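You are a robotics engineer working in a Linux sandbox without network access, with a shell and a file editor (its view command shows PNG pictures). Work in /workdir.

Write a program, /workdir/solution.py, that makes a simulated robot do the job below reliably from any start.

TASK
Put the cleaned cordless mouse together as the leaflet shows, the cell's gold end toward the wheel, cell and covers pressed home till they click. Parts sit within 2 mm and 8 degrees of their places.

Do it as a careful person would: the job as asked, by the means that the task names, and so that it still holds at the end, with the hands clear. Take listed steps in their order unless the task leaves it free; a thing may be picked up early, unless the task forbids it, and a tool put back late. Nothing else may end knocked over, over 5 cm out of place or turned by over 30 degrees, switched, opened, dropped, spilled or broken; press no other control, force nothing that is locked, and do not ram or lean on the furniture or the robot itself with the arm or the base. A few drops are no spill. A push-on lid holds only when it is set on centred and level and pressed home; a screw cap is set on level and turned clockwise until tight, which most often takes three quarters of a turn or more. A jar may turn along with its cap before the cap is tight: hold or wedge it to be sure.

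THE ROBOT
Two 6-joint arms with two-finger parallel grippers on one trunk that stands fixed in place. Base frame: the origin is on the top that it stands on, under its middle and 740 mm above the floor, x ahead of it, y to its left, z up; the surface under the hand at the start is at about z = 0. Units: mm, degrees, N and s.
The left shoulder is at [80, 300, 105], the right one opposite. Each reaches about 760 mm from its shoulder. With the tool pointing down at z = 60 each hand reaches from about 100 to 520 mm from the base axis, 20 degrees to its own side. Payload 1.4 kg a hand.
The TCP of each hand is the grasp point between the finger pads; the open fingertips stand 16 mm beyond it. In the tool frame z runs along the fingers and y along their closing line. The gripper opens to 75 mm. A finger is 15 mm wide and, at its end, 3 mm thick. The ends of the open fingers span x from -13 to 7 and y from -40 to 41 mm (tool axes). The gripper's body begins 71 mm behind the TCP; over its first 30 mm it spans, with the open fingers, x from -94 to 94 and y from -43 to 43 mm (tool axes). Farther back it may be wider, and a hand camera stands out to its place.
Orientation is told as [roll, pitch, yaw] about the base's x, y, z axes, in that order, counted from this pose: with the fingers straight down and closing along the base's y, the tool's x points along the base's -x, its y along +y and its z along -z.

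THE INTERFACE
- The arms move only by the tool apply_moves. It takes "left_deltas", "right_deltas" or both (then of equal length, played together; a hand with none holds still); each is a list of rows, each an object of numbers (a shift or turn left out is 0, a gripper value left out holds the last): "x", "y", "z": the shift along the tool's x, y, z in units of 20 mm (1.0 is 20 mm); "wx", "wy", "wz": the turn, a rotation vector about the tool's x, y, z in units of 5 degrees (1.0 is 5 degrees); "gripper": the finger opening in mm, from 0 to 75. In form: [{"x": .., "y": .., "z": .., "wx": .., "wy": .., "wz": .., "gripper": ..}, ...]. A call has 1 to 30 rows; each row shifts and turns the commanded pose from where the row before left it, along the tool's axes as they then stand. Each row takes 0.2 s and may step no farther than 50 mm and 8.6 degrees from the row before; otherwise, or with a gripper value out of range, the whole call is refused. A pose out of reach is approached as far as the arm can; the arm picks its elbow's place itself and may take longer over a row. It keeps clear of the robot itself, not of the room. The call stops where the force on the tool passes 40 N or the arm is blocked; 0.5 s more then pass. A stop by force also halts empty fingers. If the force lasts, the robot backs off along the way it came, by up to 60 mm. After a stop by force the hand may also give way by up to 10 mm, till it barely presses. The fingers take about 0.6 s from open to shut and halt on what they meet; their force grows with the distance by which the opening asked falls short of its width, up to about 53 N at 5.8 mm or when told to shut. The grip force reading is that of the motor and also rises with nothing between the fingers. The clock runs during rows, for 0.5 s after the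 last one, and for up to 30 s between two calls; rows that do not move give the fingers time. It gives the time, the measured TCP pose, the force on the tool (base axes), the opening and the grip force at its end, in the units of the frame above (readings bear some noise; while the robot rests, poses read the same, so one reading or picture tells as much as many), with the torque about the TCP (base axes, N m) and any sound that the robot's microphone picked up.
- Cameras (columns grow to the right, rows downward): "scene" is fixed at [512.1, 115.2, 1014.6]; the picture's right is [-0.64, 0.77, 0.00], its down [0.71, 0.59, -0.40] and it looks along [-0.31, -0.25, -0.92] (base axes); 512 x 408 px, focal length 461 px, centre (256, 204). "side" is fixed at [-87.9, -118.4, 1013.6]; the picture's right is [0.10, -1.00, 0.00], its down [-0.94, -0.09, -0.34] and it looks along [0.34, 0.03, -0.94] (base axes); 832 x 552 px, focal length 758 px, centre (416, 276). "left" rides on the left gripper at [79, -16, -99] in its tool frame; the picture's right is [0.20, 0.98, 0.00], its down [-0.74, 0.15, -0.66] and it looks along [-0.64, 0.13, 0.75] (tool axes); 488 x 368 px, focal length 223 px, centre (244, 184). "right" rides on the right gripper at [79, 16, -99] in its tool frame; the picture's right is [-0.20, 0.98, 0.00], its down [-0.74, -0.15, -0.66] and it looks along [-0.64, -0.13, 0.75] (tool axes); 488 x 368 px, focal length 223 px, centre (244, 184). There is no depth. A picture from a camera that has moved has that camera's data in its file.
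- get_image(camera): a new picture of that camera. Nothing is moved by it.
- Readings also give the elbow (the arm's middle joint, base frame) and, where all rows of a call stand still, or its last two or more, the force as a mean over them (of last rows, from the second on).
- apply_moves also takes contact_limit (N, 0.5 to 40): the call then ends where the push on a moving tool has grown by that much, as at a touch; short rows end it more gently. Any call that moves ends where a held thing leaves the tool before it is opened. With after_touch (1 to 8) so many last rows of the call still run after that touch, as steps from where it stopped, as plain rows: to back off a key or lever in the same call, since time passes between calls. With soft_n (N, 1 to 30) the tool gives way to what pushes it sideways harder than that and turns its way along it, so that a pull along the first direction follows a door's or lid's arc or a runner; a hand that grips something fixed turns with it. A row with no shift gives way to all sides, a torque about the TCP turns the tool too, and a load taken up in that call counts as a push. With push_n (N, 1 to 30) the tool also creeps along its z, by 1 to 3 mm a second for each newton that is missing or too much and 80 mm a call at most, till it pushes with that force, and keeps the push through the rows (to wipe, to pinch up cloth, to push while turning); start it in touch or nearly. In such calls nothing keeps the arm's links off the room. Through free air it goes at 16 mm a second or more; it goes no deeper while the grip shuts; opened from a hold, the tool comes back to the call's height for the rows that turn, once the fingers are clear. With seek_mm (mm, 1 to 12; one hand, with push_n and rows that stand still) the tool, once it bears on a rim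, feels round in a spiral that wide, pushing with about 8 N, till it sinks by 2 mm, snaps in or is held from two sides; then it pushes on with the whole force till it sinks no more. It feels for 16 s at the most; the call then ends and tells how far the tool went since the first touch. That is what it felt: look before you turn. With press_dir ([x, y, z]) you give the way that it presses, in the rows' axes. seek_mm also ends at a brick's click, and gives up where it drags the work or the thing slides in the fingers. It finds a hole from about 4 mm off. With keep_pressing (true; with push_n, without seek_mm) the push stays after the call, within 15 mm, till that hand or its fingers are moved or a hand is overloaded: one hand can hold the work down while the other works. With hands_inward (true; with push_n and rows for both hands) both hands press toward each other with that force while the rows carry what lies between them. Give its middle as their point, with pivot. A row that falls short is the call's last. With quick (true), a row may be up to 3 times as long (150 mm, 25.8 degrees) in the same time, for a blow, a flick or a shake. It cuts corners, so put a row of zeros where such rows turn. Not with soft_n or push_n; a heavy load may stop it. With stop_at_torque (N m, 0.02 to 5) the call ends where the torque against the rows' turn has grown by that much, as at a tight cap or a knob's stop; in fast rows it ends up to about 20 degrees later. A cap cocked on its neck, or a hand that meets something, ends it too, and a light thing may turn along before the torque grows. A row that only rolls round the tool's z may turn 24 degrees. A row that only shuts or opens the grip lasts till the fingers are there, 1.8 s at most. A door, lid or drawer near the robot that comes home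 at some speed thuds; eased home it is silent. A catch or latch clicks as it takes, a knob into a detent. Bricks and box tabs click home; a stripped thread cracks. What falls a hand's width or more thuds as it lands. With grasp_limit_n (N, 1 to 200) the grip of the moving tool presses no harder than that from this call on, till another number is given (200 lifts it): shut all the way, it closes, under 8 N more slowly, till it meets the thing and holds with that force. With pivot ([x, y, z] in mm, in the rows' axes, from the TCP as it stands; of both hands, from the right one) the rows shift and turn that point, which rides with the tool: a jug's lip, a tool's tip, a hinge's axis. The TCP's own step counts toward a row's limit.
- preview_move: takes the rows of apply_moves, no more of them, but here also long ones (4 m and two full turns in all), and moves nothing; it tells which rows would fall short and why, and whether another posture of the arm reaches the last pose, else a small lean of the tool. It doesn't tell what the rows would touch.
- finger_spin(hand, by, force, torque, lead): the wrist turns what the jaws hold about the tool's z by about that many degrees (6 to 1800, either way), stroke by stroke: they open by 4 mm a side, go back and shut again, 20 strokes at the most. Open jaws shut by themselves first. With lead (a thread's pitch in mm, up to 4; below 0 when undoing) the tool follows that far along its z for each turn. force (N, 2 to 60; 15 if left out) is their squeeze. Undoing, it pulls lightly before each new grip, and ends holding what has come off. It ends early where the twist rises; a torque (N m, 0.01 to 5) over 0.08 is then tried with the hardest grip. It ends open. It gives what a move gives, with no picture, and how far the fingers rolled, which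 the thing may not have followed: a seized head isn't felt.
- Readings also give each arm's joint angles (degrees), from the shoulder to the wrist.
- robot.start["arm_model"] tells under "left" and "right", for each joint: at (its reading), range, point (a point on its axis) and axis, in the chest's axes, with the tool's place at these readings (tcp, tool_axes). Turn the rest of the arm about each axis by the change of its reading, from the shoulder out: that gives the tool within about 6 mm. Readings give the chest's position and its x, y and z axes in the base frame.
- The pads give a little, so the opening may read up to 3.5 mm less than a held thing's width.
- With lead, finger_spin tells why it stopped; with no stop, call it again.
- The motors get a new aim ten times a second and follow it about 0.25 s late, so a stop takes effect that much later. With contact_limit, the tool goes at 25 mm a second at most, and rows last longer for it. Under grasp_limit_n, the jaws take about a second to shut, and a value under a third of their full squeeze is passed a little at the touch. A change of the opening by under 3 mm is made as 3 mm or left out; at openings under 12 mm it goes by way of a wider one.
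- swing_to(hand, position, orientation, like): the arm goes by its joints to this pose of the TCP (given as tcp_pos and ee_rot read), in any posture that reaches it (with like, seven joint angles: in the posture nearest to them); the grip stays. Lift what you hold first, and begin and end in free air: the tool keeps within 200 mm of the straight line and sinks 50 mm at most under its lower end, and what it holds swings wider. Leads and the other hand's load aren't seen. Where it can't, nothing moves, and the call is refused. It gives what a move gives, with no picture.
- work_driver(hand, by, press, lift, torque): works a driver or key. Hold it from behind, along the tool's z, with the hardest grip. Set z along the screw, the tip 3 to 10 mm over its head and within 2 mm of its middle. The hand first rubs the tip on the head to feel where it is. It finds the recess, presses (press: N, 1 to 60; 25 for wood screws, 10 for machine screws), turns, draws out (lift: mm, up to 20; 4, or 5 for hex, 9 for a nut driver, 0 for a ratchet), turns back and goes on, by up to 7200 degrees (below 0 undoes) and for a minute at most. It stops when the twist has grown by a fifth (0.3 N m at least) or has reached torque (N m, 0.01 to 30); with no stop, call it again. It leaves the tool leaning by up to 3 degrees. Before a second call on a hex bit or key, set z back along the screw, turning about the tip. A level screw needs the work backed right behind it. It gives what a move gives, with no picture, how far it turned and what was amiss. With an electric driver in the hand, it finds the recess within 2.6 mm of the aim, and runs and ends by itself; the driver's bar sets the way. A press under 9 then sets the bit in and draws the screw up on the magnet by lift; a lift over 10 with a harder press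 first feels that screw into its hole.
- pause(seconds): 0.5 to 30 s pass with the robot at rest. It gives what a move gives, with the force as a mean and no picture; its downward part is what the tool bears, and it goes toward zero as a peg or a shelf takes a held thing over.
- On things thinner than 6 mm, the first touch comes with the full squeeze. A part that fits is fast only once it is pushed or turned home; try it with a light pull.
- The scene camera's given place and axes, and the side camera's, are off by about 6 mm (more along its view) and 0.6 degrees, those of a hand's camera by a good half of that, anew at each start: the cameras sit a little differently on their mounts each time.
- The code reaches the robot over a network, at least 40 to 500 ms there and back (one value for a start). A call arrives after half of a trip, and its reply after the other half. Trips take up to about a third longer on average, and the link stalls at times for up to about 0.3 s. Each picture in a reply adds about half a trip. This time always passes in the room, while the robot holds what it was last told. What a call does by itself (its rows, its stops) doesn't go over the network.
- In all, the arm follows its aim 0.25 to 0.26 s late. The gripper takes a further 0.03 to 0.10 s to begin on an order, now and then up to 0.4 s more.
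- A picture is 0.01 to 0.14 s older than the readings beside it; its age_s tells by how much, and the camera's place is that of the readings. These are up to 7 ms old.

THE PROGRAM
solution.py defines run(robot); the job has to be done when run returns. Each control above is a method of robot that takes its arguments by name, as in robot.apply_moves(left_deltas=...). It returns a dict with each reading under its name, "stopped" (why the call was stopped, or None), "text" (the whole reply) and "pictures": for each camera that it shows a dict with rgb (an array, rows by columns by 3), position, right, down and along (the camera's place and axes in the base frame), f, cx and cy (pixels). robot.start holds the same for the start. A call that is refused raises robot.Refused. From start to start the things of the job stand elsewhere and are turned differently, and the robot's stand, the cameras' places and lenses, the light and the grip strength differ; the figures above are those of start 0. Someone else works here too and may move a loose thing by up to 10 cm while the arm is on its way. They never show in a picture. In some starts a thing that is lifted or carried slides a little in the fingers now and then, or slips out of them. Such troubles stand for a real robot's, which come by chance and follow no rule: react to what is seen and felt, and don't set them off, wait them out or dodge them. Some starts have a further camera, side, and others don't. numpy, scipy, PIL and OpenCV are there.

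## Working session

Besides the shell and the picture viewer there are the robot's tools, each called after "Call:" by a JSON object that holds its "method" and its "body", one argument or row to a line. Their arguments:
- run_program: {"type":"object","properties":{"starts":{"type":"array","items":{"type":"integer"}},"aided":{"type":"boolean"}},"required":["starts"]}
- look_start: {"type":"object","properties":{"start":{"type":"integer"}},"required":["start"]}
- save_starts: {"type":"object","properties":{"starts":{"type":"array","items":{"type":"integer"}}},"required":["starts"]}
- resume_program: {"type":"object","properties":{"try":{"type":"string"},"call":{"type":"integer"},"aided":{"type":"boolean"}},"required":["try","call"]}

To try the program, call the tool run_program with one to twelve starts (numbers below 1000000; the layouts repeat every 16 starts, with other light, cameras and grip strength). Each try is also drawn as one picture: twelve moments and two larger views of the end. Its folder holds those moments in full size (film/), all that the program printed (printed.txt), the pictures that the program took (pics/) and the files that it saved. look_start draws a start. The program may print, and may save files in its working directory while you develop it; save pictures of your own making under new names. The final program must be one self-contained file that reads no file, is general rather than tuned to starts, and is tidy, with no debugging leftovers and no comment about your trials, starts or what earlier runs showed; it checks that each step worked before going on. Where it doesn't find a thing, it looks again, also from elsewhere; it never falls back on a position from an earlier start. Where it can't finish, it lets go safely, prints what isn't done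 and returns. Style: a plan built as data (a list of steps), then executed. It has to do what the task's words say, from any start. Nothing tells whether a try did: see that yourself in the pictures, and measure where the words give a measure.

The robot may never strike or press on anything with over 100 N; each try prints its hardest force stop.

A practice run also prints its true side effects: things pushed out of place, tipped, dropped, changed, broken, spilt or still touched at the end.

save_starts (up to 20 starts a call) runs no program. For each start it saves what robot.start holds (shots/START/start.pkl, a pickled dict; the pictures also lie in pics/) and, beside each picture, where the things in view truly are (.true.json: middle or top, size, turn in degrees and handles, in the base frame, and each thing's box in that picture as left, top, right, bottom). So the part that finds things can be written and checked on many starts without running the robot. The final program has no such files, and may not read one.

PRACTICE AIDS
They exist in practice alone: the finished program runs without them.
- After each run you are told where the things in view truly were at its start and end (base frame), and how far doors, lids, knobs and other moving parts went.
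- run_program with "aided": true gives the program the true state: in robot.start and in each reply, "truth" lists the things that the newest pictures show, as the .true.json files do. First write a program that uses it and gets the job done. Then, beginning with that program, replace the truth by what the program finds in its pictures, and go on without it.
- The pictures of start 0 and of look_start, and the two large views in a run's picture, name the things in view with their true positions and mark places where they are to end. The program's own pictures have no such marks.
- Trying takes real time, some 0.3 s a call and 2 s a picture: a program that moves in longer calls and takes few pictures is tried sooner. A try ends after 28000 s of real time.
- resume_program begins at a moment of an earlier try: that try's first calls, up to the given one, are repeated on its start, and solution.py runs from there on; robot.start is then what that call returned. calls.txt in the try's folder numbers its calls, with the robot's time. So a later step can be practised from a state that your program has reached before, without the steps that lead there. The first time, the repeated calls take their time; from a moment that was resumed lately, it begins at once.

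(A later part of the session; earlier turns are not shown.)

View /workdir/w/a.png

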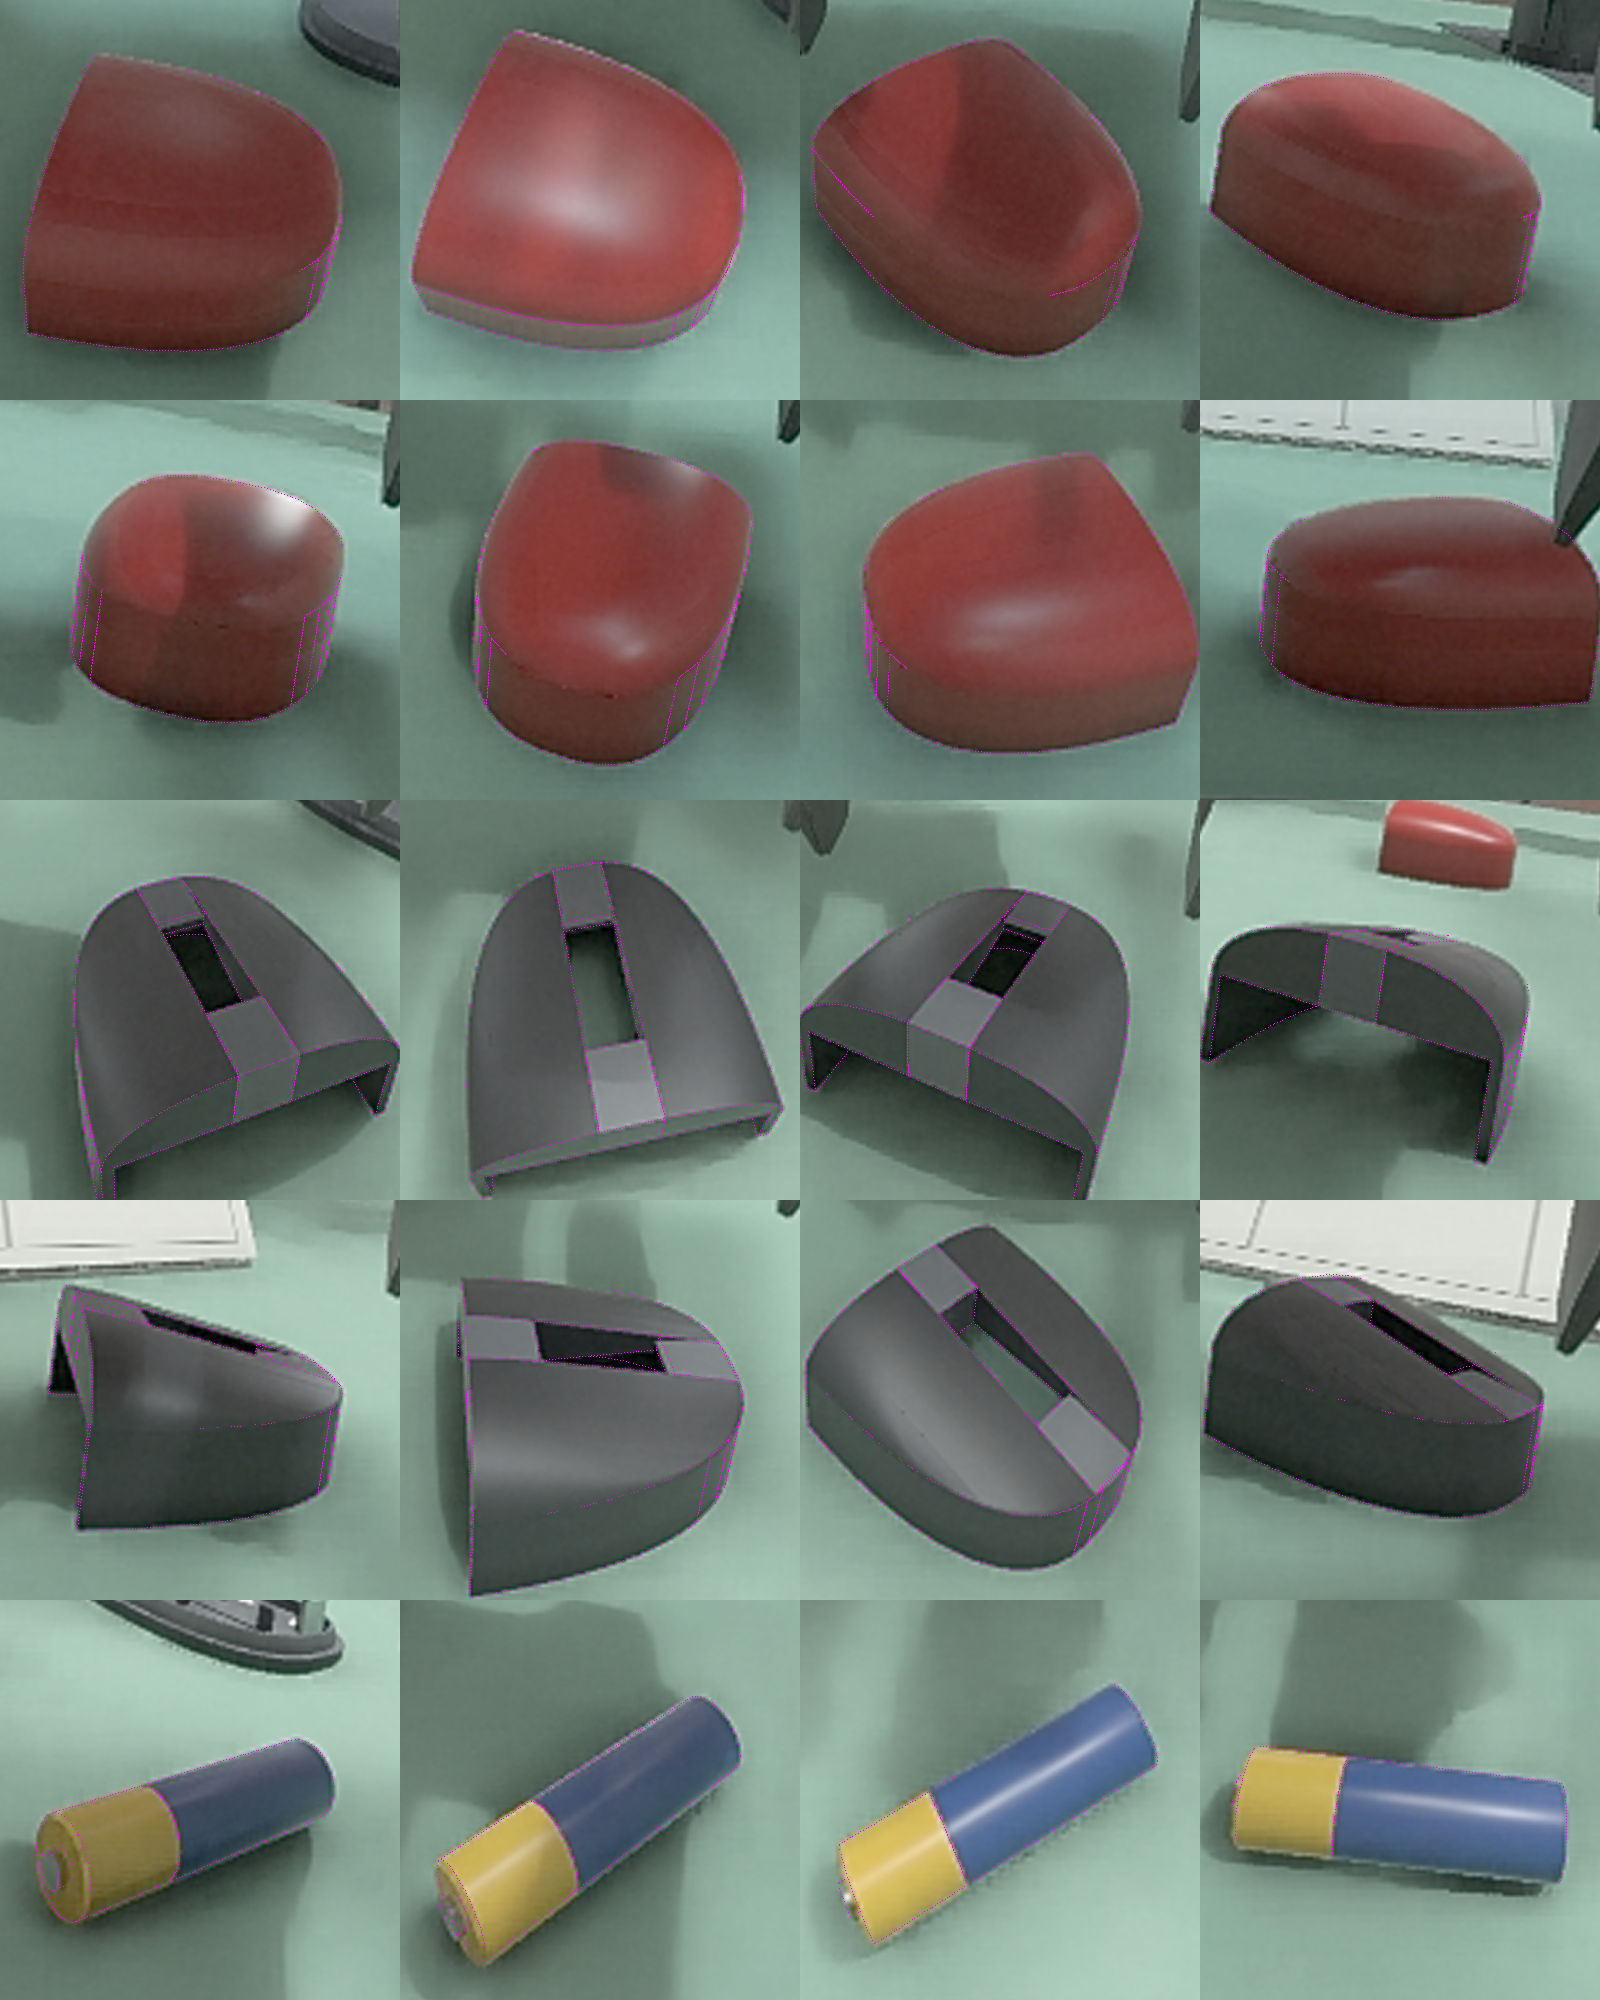

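```bash
cd /workdir; ls -la . dev runs; wc -l dev/*.py
```

```text
.:
total 40
drwxr-xr-x  8 agent agent 4096 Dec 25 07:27 .
drwxr-xr-x 22 root  root  4096 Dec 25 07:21 ..
drwxr-xr-x  2 agent agent 4096 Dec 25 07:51 dev
drwxr-xr-x  2 agent agent 4096 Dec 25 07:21 pics
drwxr-xr-x  8 agent agent 4096 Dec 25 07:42 runs
drwxr-xr-x 33 agent agent 4096 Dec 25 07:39 shots
-rw-r--r--  1 agent agent 6901 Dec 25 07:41 solution.py
drwxr-xr-x  3 agent agent 4096 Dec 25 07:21 start0
drwxr-xr-x  2 agent agent 4096 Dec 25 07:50 w

dev:
total 128
drwxr-xr-x 2 agent agent  4096 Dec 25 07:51 .
drwxr-xr-x 8 agent agent  4096 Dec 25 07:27 ..
-rw-r--r-- 1 agent agent  2733 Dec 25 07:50 board3.pkl
-rw-r--r-- 1 agent agent  2900 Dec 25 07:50 button3.pkl
-rw-r--r-- 1 agent agent  2993 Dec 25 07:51 button4.pkl
-rw-r--r-- 1 agent agent  3172 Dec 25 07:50 cell3.pkl
-rw-r--r-- 1 agent agent  3189 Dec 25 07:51 cell4.pkl
-rw-r--r-- 1 agent agent  1162 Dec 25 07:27 e1.py
-rw-r--r-- 1 agent agent  1146 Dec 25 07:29 e2.py
-rw-r--r-- 1 agent agent  1314 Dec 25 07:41 e3.py
-rw-r--r-- 1 agent agent 12002 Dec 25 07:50 eng.py
-rw-r--r-- 1 agent agent  4397 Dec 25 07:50 fit_all.py
-rw-r--r-- 1 agent agent  2126 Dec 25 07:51 fit_b.py
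-rw-r--r-- 1 agent agent  1743 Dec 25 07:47 fit_shell.py
-rw-r--r-- 1 agent agent   629 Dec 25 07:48 fs2.py
-rw-r--r-- 1 agent agent  5587 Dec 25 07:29 lib0.py
-rw-r--r-- 1 agent agent   985 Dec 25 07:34 mont.py
-rw-r--r-- 1 agent agent   760 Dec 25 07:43 mont2.py
-rw-r--r-- 1 agent agent  1526 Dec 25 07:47 p1_geometry.py
-rw-r--r-- 1 agent agent  3060 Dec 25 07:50 palm3.pkl
-rw-r--r-- 1 agent agent  3065 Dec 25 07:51 palm4.pkl
-rw-r--r-- 1 agent agent   270 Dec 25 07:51 s.txt
-rw-r--r-- 1 agent agent  3191 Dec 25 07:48 shell.pkl
-rw-r--r-- 1 agent agent  3668 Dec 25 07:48 shell2.pkl
-rw-r--r-- 1 agent agent  4546 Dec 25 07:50 shell3.pkl
-rw-r--r-- 1 agent agent   732 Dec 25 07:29 t1.py
-rw-r--r-- 1 agent agent  3167 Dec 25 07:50 wheel3.pkl

runs:
total 32
drwxr-xr-x 8 agent agent 4096 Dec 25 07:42 .
drwxr-xr-x 8 agent agent 4096 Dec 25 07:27 ..
drwxr-xr-x 3 agent agent 4096 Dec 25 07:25 002_start4
drwxr-xr-x 4 agent agent 4096 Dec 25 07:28 003_start4
drwxr-xr-x 4 agent agent 4096 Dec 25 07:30 004_start4
drwxr-xr-x 4 agent agent 4096 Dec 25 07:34 005_start4
drwxr-xr-x 4 agent agent 4096 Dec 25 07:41 007_start58
drwxr-xr-x 4 agent agent 4096 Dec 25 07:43 008_start20
   21 dev/e1.py
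   23 dev/e2.py
   27 dev/e3.py
  186 dev/eng.py
   60 dev/fit_all.py
   39 dev/fit_b.py
   22 dev/fit_shell.py
   11 dev/fs2.py
  111 dev/lib0.py
   20 dev/mont.py
   13 dev/mont2.py
   66 dev/p1_geometry.py
   14 dev/t1.py
  613 total
```

```bash
cd /workdir/dev; cat lib0.py; cat p1_geometry.py
```

```text
import pickle, time
import numpy as np, cv2
from scipy.spatial.transform import Rotation as Rot
DOWN = np.diag([-1.0, 1.0, -1.0])
def rv(v): return Rot.from_rotvec(v).as_matrix()
def logr(R): return Rot.from_matrix(R).as_rotvec()
def rz(d): return rv([0,0,np.radians(d)])
def ry(d): return rv([0,np.radians(d),0])
def rx(d): return rv([np.radians(d),0,0])
def T(R=np.eye(3), p=(0,0,0)):
    M=np.eye(4); M[:3,:3]=R; M[:3,3]=p; return M
def rpy2R(r): return Rot.from_euler('xyz', r, degrees=True).as_matrix() @ DOWN
def R2rpy(R): return Rot.from_matrix(R @ DOWN).as_euler('xyz', degrees=True)
def down(p, yaw, pitch=0): return T(rz(yaw) @ ry(pitch) @ DOWN, p)
class Bot:
    def __init__(s, robot):
        s.r=robot; s.last=robot.start; s.log=[]; s.n=0
        s.cmd={h:s.pose(h) for h in('left','right')}
    def pose(s,h): return T(rpy2R(s.last[h+'_ee_rot']), s.last[h+'_tcp_pos'])
    def rows(s,A,B,step=45,ang=8,n=None):
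        d=B[:3,3]-A[:3,3]; w=logr(A[:3,:3].T@B[:3,:3])
        n=n or max(1,int(np.ceil(max(np.linalg.norm(d)/step,np.degrees(np.linalg.norm(w))/ang))))
        out=[]
        for i in range(n):
            R=A[:3,:3]@rv(w*i/n); t=R.T@d/n/20; ww=np.degrees(w)/n/5
            out.append(dict(x=t[0],y=t[1],z=t[2],wx=ww[0],wy=ww[1],wz=ww[2]))
        return [{k:float(v) for k,v in r.items()} for r in out]
    def take(s,res,tag=''):
        if 'left_tcp_pos' in res: s.last=res
        s.log.append((tag,res,{h:s.cmd[h].copy() for h in s.cmd})); return res
    def go(s,h,B,grip=None,step=45,hold=0,**kw):
        rows=s.rows(s.cmd[h],B,step)+[{} for _ in range(hold)]
        if grip is not None: rows[0]['gripper']=float(grip)
        for i in range(0,len(rows),30):
            s.cmd[h]=B
            res=s.take(s.r.apply_moves(**{h+'_deltas':rows[i:i+30]},**kw),'go '+h)
            if res['stopped']:
                print('STOP',res['stopped']); s.cmd[h]=s.pose(h); break
        return res
    def err(s,h,B=None):
        B=s.cmd[h] if B is None else B
        P=s.pose(h); return np.round(P[:3,3]-B[:3,3],1), np.round(np.degrees(logr(P[:3,:3]@B[:3,:3].T)),1)
    def pic(s,c,tag=''):
        res=s.take(s.r.get_image(camera=c),'pic '+c+' '+tag); return res['pictures'][c]
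    def save(s): pickle.dump(s.log,open('log.pkl','wb'))
class Kin:
    """six-joint arm: yaw, three pitches, wrist side-swing, roll"""
    def __init__(s, m, chest):
        k=[0,1,3,4,5,6]
        s.q0=np.array(m['at'])[k]; s.lim=np.array(m['range'])[k]
        s.pt=np.array(m['point'])[k]+chest; s.ax=np.array(m['axis'])[k]
        s.ax/=np.linalg.norm(s.ax,axis=1)[:,None]
        s.M=T(Rot.from_matrix(np.array(m['tool_axes']).T).as_matrix(), np.array(m['tcp'])+chest)
    def chain(s,q):
        A=np.eye(4); pts=[];axs=[]
        for i in range(6):
            pts.append(A[:3,:3]@s.pt[i]+A[:3,3]); axs.append(A[:3,:3]@s.ax[i])
            R=rv(s.ax[i]*np.radians(q[i]-s.q0[i])); A=A@T(R,s.pt[i]-R@s.pt[i])
        return A@s.M,np.array(pts),np.array(axs)
    def fk(s,q): return s.chain(q)[0]
    def jac(s,q):
        P,pts,axs=s.chain(q)
        return P,np.vstack([np.cross(axs,P[:3,3]-pts).T,axs.T])
    def ik(s,B,q=None):
        if q is None:
            d=B[:3,3]-s.pt[0]; a=np.degrees(np.arctan2(d[1],d[0])); q=s.q0.copy(); q[0]=a*s.ax[0][2]
            yaw=np.degrees(np.arctan2(-B[0,1],B[1,1])); q[5]=((yaw-a+180)%360-180)*np.sign(s.ax[5][2])
        q=np.array(q,float)
        for _ in range(40):
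            P,J=s.jac(q); e=np.r_[B[:3,3]-P[:3,3],100*logr(B[:3,:3]@P[:3,:3].T)]
            if np.linalg.norm(e)<0.02: return q
            J[3:]*=100
            dq=np.degrees(np.linalg.solve(J.T@J+10*np.eye(6),J.T@e)); q+=dq*min(1,20/np.abs(dq).max())
        return None
    def margin(s,q): return -99 if q is None else min((q-s.lim[:,0]).min(),(s.lim[:,1]-q).min())
def q6(res,h): return np.array(res[h+'_joint angles'])[[0,1,3,4,5,6]]
class Bot2(Bot):
    def __init__(s,robot):
        super().__init__(robot)
        s.K={h:Kin(robot.start['arm_model'][h],np.array(robot.start['chest position'])) for h in('left','right')}
    def ok(s,h,B,m=3): return s.K[h].margin(s.K[h].ik(B))>m
    def via(s,h,B,z=110,grip=None,**kw):
        """joint-space path"""
        k=s.K[h]; qa=k.ik(s.cmd[h],q6(s.last,h)); qb=k.ik(B)
        A=s.cmd[h]
        way=[qa]
        for P in (A,B):
            U=P.copy(); U[2,3]=max(U[2,3],z)
            q=k.ik(U,qa if P is A else qb)
            while k.margin(q)<2 and U[2,3]>P[2,3]: U[2,3]-=5; q=k.ik(U,qa if P is A else qb)
            way.append(q)
        way.append(qb); poses=[A]
        for a,b in zip(way,way[1:]):
            n=int(np.ceil(np.abs(b-a).max()/5-1e-3))
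            poses+=[k.fk(a+(b-a)*(i+1)/n) for i in range(n)]
        poses[-1]=B
        rows=[r for a,b in zip(poses,poses[1:]) for r in s.rows(a,b,49,8.5)]+[{}]
        if grip is not None: rows[0]['gripper']=float(grip)
        for i in range(0,len(rows),30):
            s.cmd[h]=B
            res=s.take(s.r.apply_moves(**{h+'_deltas':rows[i:i+30]},**kw),'via '+h)
            if res['stopped'] or 'out of reach' in res['text']:
                print('STOP',res['text']); s.cmd[h]=s.pose(h); break
        return res
    def view(s,h,p,yaw,pitch,dist):
        """tool pose whose camera looks at p from dist, p a little above the picture's middle"""
        R=rz(yaw)@ry(pitch)@DOWN
        c=np.array([79,-16 if h=='left' else 16,-99.]); d=np.array([-0.42,0.13 if h=='left' else -0.13,0.9]); d/=np.linalg.norm(d)
        return T(R,np.array(p)-R@(c+d*dist))
def thing(res,name):
    return [t for t in res['truth'] if t['name']==name][0]
import itertools

import cv2
import numpy as np
from scipy.spatial import ConvexHull
from scipy.spatial.transform import Rotation


# ---------------------------------------------------------------- poses (4 x 4, mm)

def pose(rotation=np.eye(3), position=(0, 0, 0)):
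    matrix = np.eye(4)
    matrix[:3, :3], matrix[:3, 3] = rotation, position
    return matrix


def turn(vector):
    """Rotation matrix of a rotation vector in degrees."""
    return cv2.Rodrigues(np.radians(np.asarray(vector, float)))[0]


def turn_of(rotation):
    """Rotation vector in degrees of a rotation matrix."""
    return Rotation.from_matrix(rotation[:3, :3]).as_rotvec(degrees=True)


def shift(x=0, y=0, z=0):
    return pose(position=(x, y, z))


def flat(x, y, yaw, z=0):
    return pose(turn([0, 0, yaw]), (x, y, z))


def inverse(matrix):
    return pose(matrix[:3, :3].T, -matrix[:3, :3].T @ matrix[:3, 3])


def apply(matrix, points):
    return np.asarray(points, float) @ matrix[:3, :3].T + matrix[:3, 3]


def twist(step):
    """The pose made of a shift and a rotation vector."""
    return pose(turn(step[3:]), step[:3])


def untwist(matrix):
    return np.r_[matrix[:3, 3], turn_of(matrix)]


def yaw_of(matrix):
    return np.degrees(np.arctan2(-matrix[0, 1], matrix[1, 1]))


def tilt_of(matrix):
    return np.degrees(np.arccos(np.clip(matrix[2, 2], -1, 1)))


def wrap(angle):
    return (angle + 180) % 360 - 180


def unit(vectors):
    return vectors / np.maximum(np.linalg.norm(vectors, axis=-1, keepdims=True), 1e-9)
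```

```bash
cd /workdir/dev; cat eng.py
```

```text
exec(open('/workdir/dev/p1_geometry.py').read())
import pickle
STUFF=['table','shell','black','finger','white','pcb','gold','blue','red','steel','grey','any']
class Model:
    def __init__(self, pieces):
        points, planes, edges, owner, self.pieces = [], [], [], [], []
        for corners, stuff in pieces:
            corners = np.asarray(corners, float)
            hull = ConvexHull(corners)
            unique, face = np.unique(hull.equations.round(4), axis=0, return_inverse=True)
            face = face.ravel() + len(planes)
            for i, (triangle, beside) in enumerate(zip(hull.simplices + len(points), hull.neighbors)):
                edges += [(triangle[k - 1], triangle[k - 2], face[i], face[j])
                          for k, j in enumerate(beside) if j > i and face[i] != face[j]]
            owner += [len(self.pieces)] * len(unique)
            self.pieces.append((corners[hull.vertices], STUFF.index(stuff)))
            points += list(corners)
            planes += list(unique)
        self.points, self.planes, self.edges, self.owner = map(np.array, (points, planes, edges, owner))
        self.stuff = np.array([s for _, s in self.pieces])
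        self.sharp = (self.planes[self.edges[:, 2], :3] * self.planes[self.edges[:, 3], :3]).sum(1) < 0.85
    def facing(self, eye):
        return self.planes[:, :3] @ eye + self.planes[:, 3]
    def cast(self, eye, rays):
        """nearness (1/depth; 0 miss) and stuff"""
        height = self.facing(eye)
        scaled = (-self.planes[:, :3] / np.where(abs(height) < 1e-6, -1e-6, height)[:, None]).astype(np.float32)
        rays = rays.astype(np.float32)
        limits = []
        for side, reduce, default in ((height >= 1e-6, np.minimum, 0), (height < 1e-6, np.maximum, 0)):
            pieces, first = np.unique(self.owner[side], return_index=True)
            limit = np.zeros((len(rays), len(self.pieces)), np.float32)
            limit[:, pieces] = reduce.reduceat(rays @ scaled[side].T, first, axis=1)
            limits.append(limit)
        near = np.where(limits[0] > np.maximum(limits[1], 0), limits[0], 0)
        return near.max(1), self.stuff[near.argmax(1)]
class View:
    def __init__(self, p):
        self.rgb=p['rgb'].astype(np.float32); self.f=p['f']; self.c=np.array([p['cx']-.5,p['cy']-.5])
        self.read=pose(Rotation.from_matrix(np.array([p['right'],p['down'],p['along']]).T).as_matrix(),p['position'])
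    def pix(self,P): return self.c+self.f*P[...,:2]/P[...,2:]
    def rays(self,uv): return np.concatenate([(uv-self.c)/self.f,np.ones(uv.shape[:-1]+(1,))],-1)
def cast_all(view,scene,uv):
    rays=view.rays(uv); near=np.zeros(len(uv)); stuff=np.zeros(len(uv),int)
    for m,M in scene:
        n,s=m.cast(inverse(M)[:3,3],rays@M[:3,:3]); b=n>near; near[b]=n[b]; stuff[b]=s[b]
    return near,stuff
def samples(view,scene,k,spacing=1.5,creases=True,side=0.8):
    """visible edge samples of scene[k]=(model, pose in camera)"""
    m,M=scene[k]; front=m.facing(inverse(M)[:3,3])>0
    a,b=front[m.edges[:,2]],front[m.edges[:,3]]
    e=m.edges[(a!=b)|(a&b&m.sharp&creases)]
    P=apply(M,m.points); e=e[(P[e[:,0],2]>10)&(P[e[:,1],2]>10)]; U=view.pix(P)
    L=np.linalg.norm(U[e[:,1]]-U[e[:,0]],axis=1); cum=np.cumsum(L)
    s=np.arange(spacing/2,cum[-1],spacing); i=np.searchsorted(cum,s); t=1-(cum[i]-s)/L[i]; e=e[i]
    X=P[e[:,0]]*(1-t[:,None])+P[e[:,1]]*t[:,None]; uv=view.pix(X); d=unit(U[e[:,1]]-U[e[:,0]]); n=np.c_[d[:,1],-d[:,0]]
    h,w=view.rgb.shape[:2]; ok=(uv>3).all(1)&(uv<[w-4,h-4]).all(1)
    e,t,X,uv,n=e[ok],t[ok],X[ok],uv[ok],n[ok]
    if not len(e): return None
    near,st=cast_all(view,scene,np.vstack([uv-0.03*n,uv+0.03*n,uv-side*n,uv+side*n]))
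    near=near.reshape(4,-1); st=st.reshape(4,-1)
    z=1/np.maximum(near,1e-6)
    vis=(z[:2].min(0)>X[:,2]-0.3)
    bend=abs((near[2]+near[3]-near[0]-near[1]))*X[:,2]**2/(side*X[:,2]/view.f)
    real=(st[0]!=st[1])|(creases&((abs(z[0]-z[1])>0.7)|(bend>0.5)))
    ok=vis&real&(st[0]==st[2])&(st[1]==st[3])
    return dict(i=e[ok,0],j=e[ok,1],t=t[ok],uv=uv[ok],n=n[ok],a=st[0,ok],b=st[1,ok])
def profile(view,uv,n,offs,along=(-0.7,0,0.7)):
    out=0
    for a in along:
        q=(uv[:,None]+n[:,None]*offs[None,:,None]+a*np.c_[-n[:,1],n[:,0]][:,None]).astype(np.float32)
        out=out+cv2.remap(view.rgb,q[...,0],q[...,1],cv2.INTER_CUBIC,borderMode=cv2.BORDER_REPLICATE)
    return out/len(along)
LUM=np.array([170,70,45,50,200,75,130,70,70,130,80,0.])
COL=np.array([(125,190,155),(66,68,72),(42,42,45),(48,52,50),(190,190,185),(35,90,50),(160,125,50),(35,55,130),(160,35,35),(120,135,125),(80,82,88),(0,0,0)],float)
def measure(view,S,reach):
    offs=np.arange(-reach-1,reach+1.01,0.25); pr=profile(view,S['uv'],S['n'],offs)
    g=(pr[:,4:]-pr[:,:-4]); offs=offs[2:-2]
    e=COL[S['b']]-COL[S['a']]; same=(S['a']==S['b'])|(np.linalg.norm(e,axis=1)<40)
    mag=np.linalg.norm(g,axis=2); r=np.where(same[:,None],mag,np.where((g*unit(e)[:,None]).sum(2)>0.3*mag,mag,0))
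    pk=np.zeros_like(r); pk[:,1:-1]=np.where((r[:,1:-1]>=r[:,:-2])&(r[:,1:-1]>r[:,2:]),r[:,1:-1],0)
    sc=pk*np.exp(-0.5*(offs/(reach*0.8))**2); k=np.clip(sc.argmax(1),1,len(offs)-2); I=np.arange(len(k))
    l,c,rr=mag[I,k-1],mag[I,k],mag[I,k+1]; d=offs[k]+0.25*np.clip(0.5*(l-rr)/np.minimum(l-2*c+rr,-1e-6),-1,1)
    w=np.clip((pk[I,k]-5)/25,0,1)*np.where(same,0.5,1)
    return d,w
def box(x0,x1,y0,y1,z0,z1): return list(itertools.product((x0,x1),(y0,y1),(z0,z1)))
def ring(r,n=24): a=np.arange(n)*2*np.pi/n; return r*np.c_[np.cos(a),np.sin(a)]
def lathe(axis,prof,at=(0,0,0),n=24): return np.vstack([np.insert(ring(r,n),axis,h,axis=1) for r,h in prof])+at
def oval(a,b,e,n=64,t0=0,t1=2*np.pi,end=False):
    t=np.linspace(t0,t1,n,endpoint=end); c,s=np.cos(t),np.sin(t)
    r=(abs(c)**e+abs(s)**e)**(-1/e); return np.c_[a*r*c,b*r*s]
def level(xy,z): return np.c_[xy,np.full(len(xy),z)]
def mirror(pieces): return pieces+[(np.array(p,float)*[-1,1,1],s) for p,s in pieces]
def load(run,tag):
    log=pickle.load(open('/workdir/runs/'+run+'/log.pkl','rb')); out=[]; last=None
    for t,r,c in log:
        if 'left_tcp_pos' in r: last=r
        if t.startswith('pic') and tag in t:
            v=View(r['pictures'][t.split()[1]]); v.res=last; v.hand=t.split()[1]; out.append(v)
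    return out
def draw(view,scene,ks,X,size,out,g=0.6,creases=True,flip=True):
    c=view.pix(X); k=out/(size*view.f/X[2]); k=-k if flip else k
    M=np.array([[k,0,out/2-k*c[0]],[0,k,out/2-k*c[1]]])
    im=cv2.warpAffine((255*(view.rgb/255)**g).astype(np.uint8),M,(out,out),flags=cv2.INTER_CUBIC)
    for kk in ks:
        S=samples(view,scene,kk,spacing=3/abs(k),creases=creases,side=0.1)
        if S is None: continue
        for p in np.round(S['uv']*k+M[:,2]).astype(int):
            if 0<=p[0]<out and 0<=p[1]<out: im[p[1],p[0]]=(255,0,255)
    return im
def bundle(views,build,par,free,reaches,creases=True,extra=None,sp=(6,3),verbose=True):
    """views have .M (model pose in camera) and .M0 (prior)"""
    par=dict(par); p0=dict(par)
    for reach,fitpar in reaches:
        m=Model(build(par)); F=list(free) if fitpar else []
        dP=[(np.vstack([p for p,_ in build({**par,k:par[k]+0.01})])-m.points)/0.01 for k in F]
        data=[]
        for v in views:
            S=samples(v,[(m,v.M)]+(extra(v) if extra else []),0,1.0,creases and reach<3)
            if S is None: data.append(None); continue
            d,w=measure(v,S,reach); t=S['t'][:,None]
            X=m.points[S['i']]*(1-t)+m.points[S['j']]*t; P=apply(v.M,X)
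            G=np.c_[S['n'],-(S['n']*P[:,:2]).sum(1)/P[:,2]]*v.f/P[:,2:]; G=G@v.M[:3,:3]
            J=np.c_[G,np.radians(np.cross(X,G))]
            Jp=np.array([(G*(D[S['i']]*(1-t)+D[S['j']]*t)).sum(1) for D in dP]).T.reshape(len(G),len(F))
            data.append((J,Jp,d,w))
        n=len(views); x=np.zeros(6*n+len(F))
        for it in range(6):
            H=np.zeros((len(x),)*2); g=np.zeros(len(x)); rs=[]
            for k,(v,D) in enumerate(zip(views,data)):
                idx=np.r_[6*k:6*k+6,6*n:len(x)]
                W=1/np.repeat(sp,3)**2.; e=untwist(inverse(v.M)@v.M0); H[idx[:6],idx[:6]]+=W; g[idx[:6]]+=W*e
                if D is None: continue
                J=np.c_[D[0],D[1]]; r=D[2]-J@x[idx]; s=max(0.3,reach/3*0.7**it); w=D[3]/(1+(r/s)**2)**2/s**2/3
                H[np.ix_(idx,idx)]+=J.T@(J*w[:,None]); g[idx]+=J.T@(w*D[2]); rs.append(r[D[3]>0.5])
            for i,k in enumerate(F): H[6*n+i,6*n+i]+=1/free[k]**2; g[6*n+i]+=(p0[k]-par[k])/free[k]**2
            x=np.linalg.solve(H,g)
        for k,v in enumerate(views): v.M=v.M@twist(x[6*k:6*k+6])
        for i,k in enumerate(F): par[k]+=x[6*n+i]
    sd=np.sqrt(np.diag(np.linalg.inv(H)))
    if verbose:
        print('median |r|',[round(float(np.median(abs(r))),2) for r in rs if len(r)])
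        print(', '.join(f'{k}={par[k]:.2f}({sd[6*n+i]:.2f})' for i,k in enumerate(F)))
    return par
def place(views,P):
    for v in views: v.M0=inverse(v.read)@P; v.M=v.M0.copy()
def sheet(views,m,size,out,cols,z=8,g=0.6,fn='a',extra=None,flip=True):
    from mont import montage
    montage([draw(v,[(m,v.M)]+(extra(v) if extra else []),[0],apply(v.M,[0,0,z]),size,out,g,flip=flip) for v in views],cols,f'/workdir/w/{fn}.png')
def table_colour(rgb):
    px=rgb[::3,::3].reshape(-1,3)+4
    u=np.log(px[:,0]/px[:,1]); v=np.log(px[:,2]/px[:,1])
    ok=(u<-0.17)&(u>-0.8)&(v<0.1)&(v>-0.5)&(px[:,1]>60)
    px=px[ok]; lo,hi=np.percentile(px[:,1],[50,90])
    return np.median(px[(px[:,1]>=lo)&(px[:,1]<=hi)],axis=0)
def tone(view,c):
    if not hasattr(view,'table'): view.table=table_colour(view.rgb)
    l=np.log((np.maximum(c,0)+4)/view.table)
    return np.stack([l.mean(-1),l[...,0]-l[...,1],l[...,2]-l[...,1]],-1)
TONE={'table':((-.2,.02,0),(.35,.07,.06)),'shell':((-.9,.36,.22),(.5,.13,.11)),'black':((-1.4,.35,.2),(.5,.16,.14)),'finger':((-1.2,.3,.15),(.4,.13,.1)),
'white':((0,.36,.14),(.4,.13,.1)),'pcb':((-.8,-.2,-.2),(.45,.3,.2)),'gold':((-.5,.6,-.7),(.55,.2,.45)),'blue':((-.8,-.1,.85),(.45,.3,.35)),
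'red':((-.8,1.6,.15),(.45,.55,.2)),'steel':((-.4,.25,.12),(.7,.18,.12)),'grey':((-.8,.38,.25),(.5,.12,.1)),'any':((0,0,0),(9,9,9))}
MU=np.array([TONE[s][0] for s in STUFF]); SD=np.array([TONE[s][1] for s in STUFF])
def measure(view,S,reach):
    pad=8; offs=np.arange(-reach*4-pad,reach*4+pad+1)/4; pr=profile(view,S['uv'],S['n'],offs); tn=tone(view,pr)
    g=(pr[:,pad+2:-pad+2]-pr[:,pad-2:-pad-2]); offs=offs[pad:-pad]; N=len(offs)
    fit=1
    for st,starts in((S['a'],(0,3)),(S['b'],(2*pad,2*pad-3))):
        d2=(((tn-MU[st][:,None])/SD[st][:,None])**2).sum(2); like=1/(1+(d2/9)**2)
        fit=fit*np.maximum(*[like[:,s:s+N] for s in starts])
    e=COL[S['b']]-COL[S['a']]; same=(S['a']==S['b'])|(np.linalg.norm(e,axis=1)<40)
    mag=np.linalg.norm(g,axis=2); r=np.where(same[:,None],mag,np.where((g*unit(e)[:,None]).sum(2)>-0.1*mag,mag,0))
    pk=np.zeros_like(r); pk[:,1:-1]=np.where((r[:,1:-1]>=r[:,:-2])&(r[:,1:-1]>r[:,2:]),r[:,1:-1],0)
    sc=np.sqrt(pk)*fit*np.exp(-0.5*(offs/(reach*0.8))**2); k=np.clip(sc.argmax(1),1,len(offs)-2); I=np.arange(len(k))
    l,c,rr=mag[I,k-1],mag[I,k],mag[I,k+1]; d=offs[k]+0.25*np.clip(0.5*(l-rr)/np.minimum(l-2*c+rr,-1e-6),-1,1)
    w=np.clip((pk[I,k]-5)/25,0,1)*np.where(same,0.5,1)*fit[I,k]
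    return d,w
def slide(v,m,R=22,extra=None):
    """coarse 2D shift by colour likelihood"""
    c=v.pix(apply(v.M,m.points)); lo=np.maximum(c.min(0).astype(int)-5,0); hi=np.minimum(c.max(0).astype(int)+5,[487,367])
    uv=np.stack(np.meshgrid(np.arange(lo[0],hi[0]),np.arange(lo[1],hi[1])),-1); _,st=cast_all(v,[(m,v.M)],uv.reshape(-1,2).astype(float)); st=st.reshape(uv.shape[:2])
    tn=cv2.copyMakeBorder(tone(v,v.rgb).astype(np.float32),R,R,R,R,cv2.BORDER_REPLICATE)[lo[1]:hi[1]+2*R,lo[0]:hi[0]+2*R]; tot=0
    for s in np.unique(st):
        like=1/(1+((((tn-MU[s])/SD[s])**2).sum(2)/9)**2)
        tot=tot+cv2.matchTemplate(like.astype(np.float32),(st==s).astype(np.float32),cv2.TM_CCORR)
    j,i=np.unravel_index(tot.argmax(),tot.shape); v.M=shift((i-R)*v.M[2,3]/v.f,(j-R)*v.M[2,3]/v.f)@v.M
```

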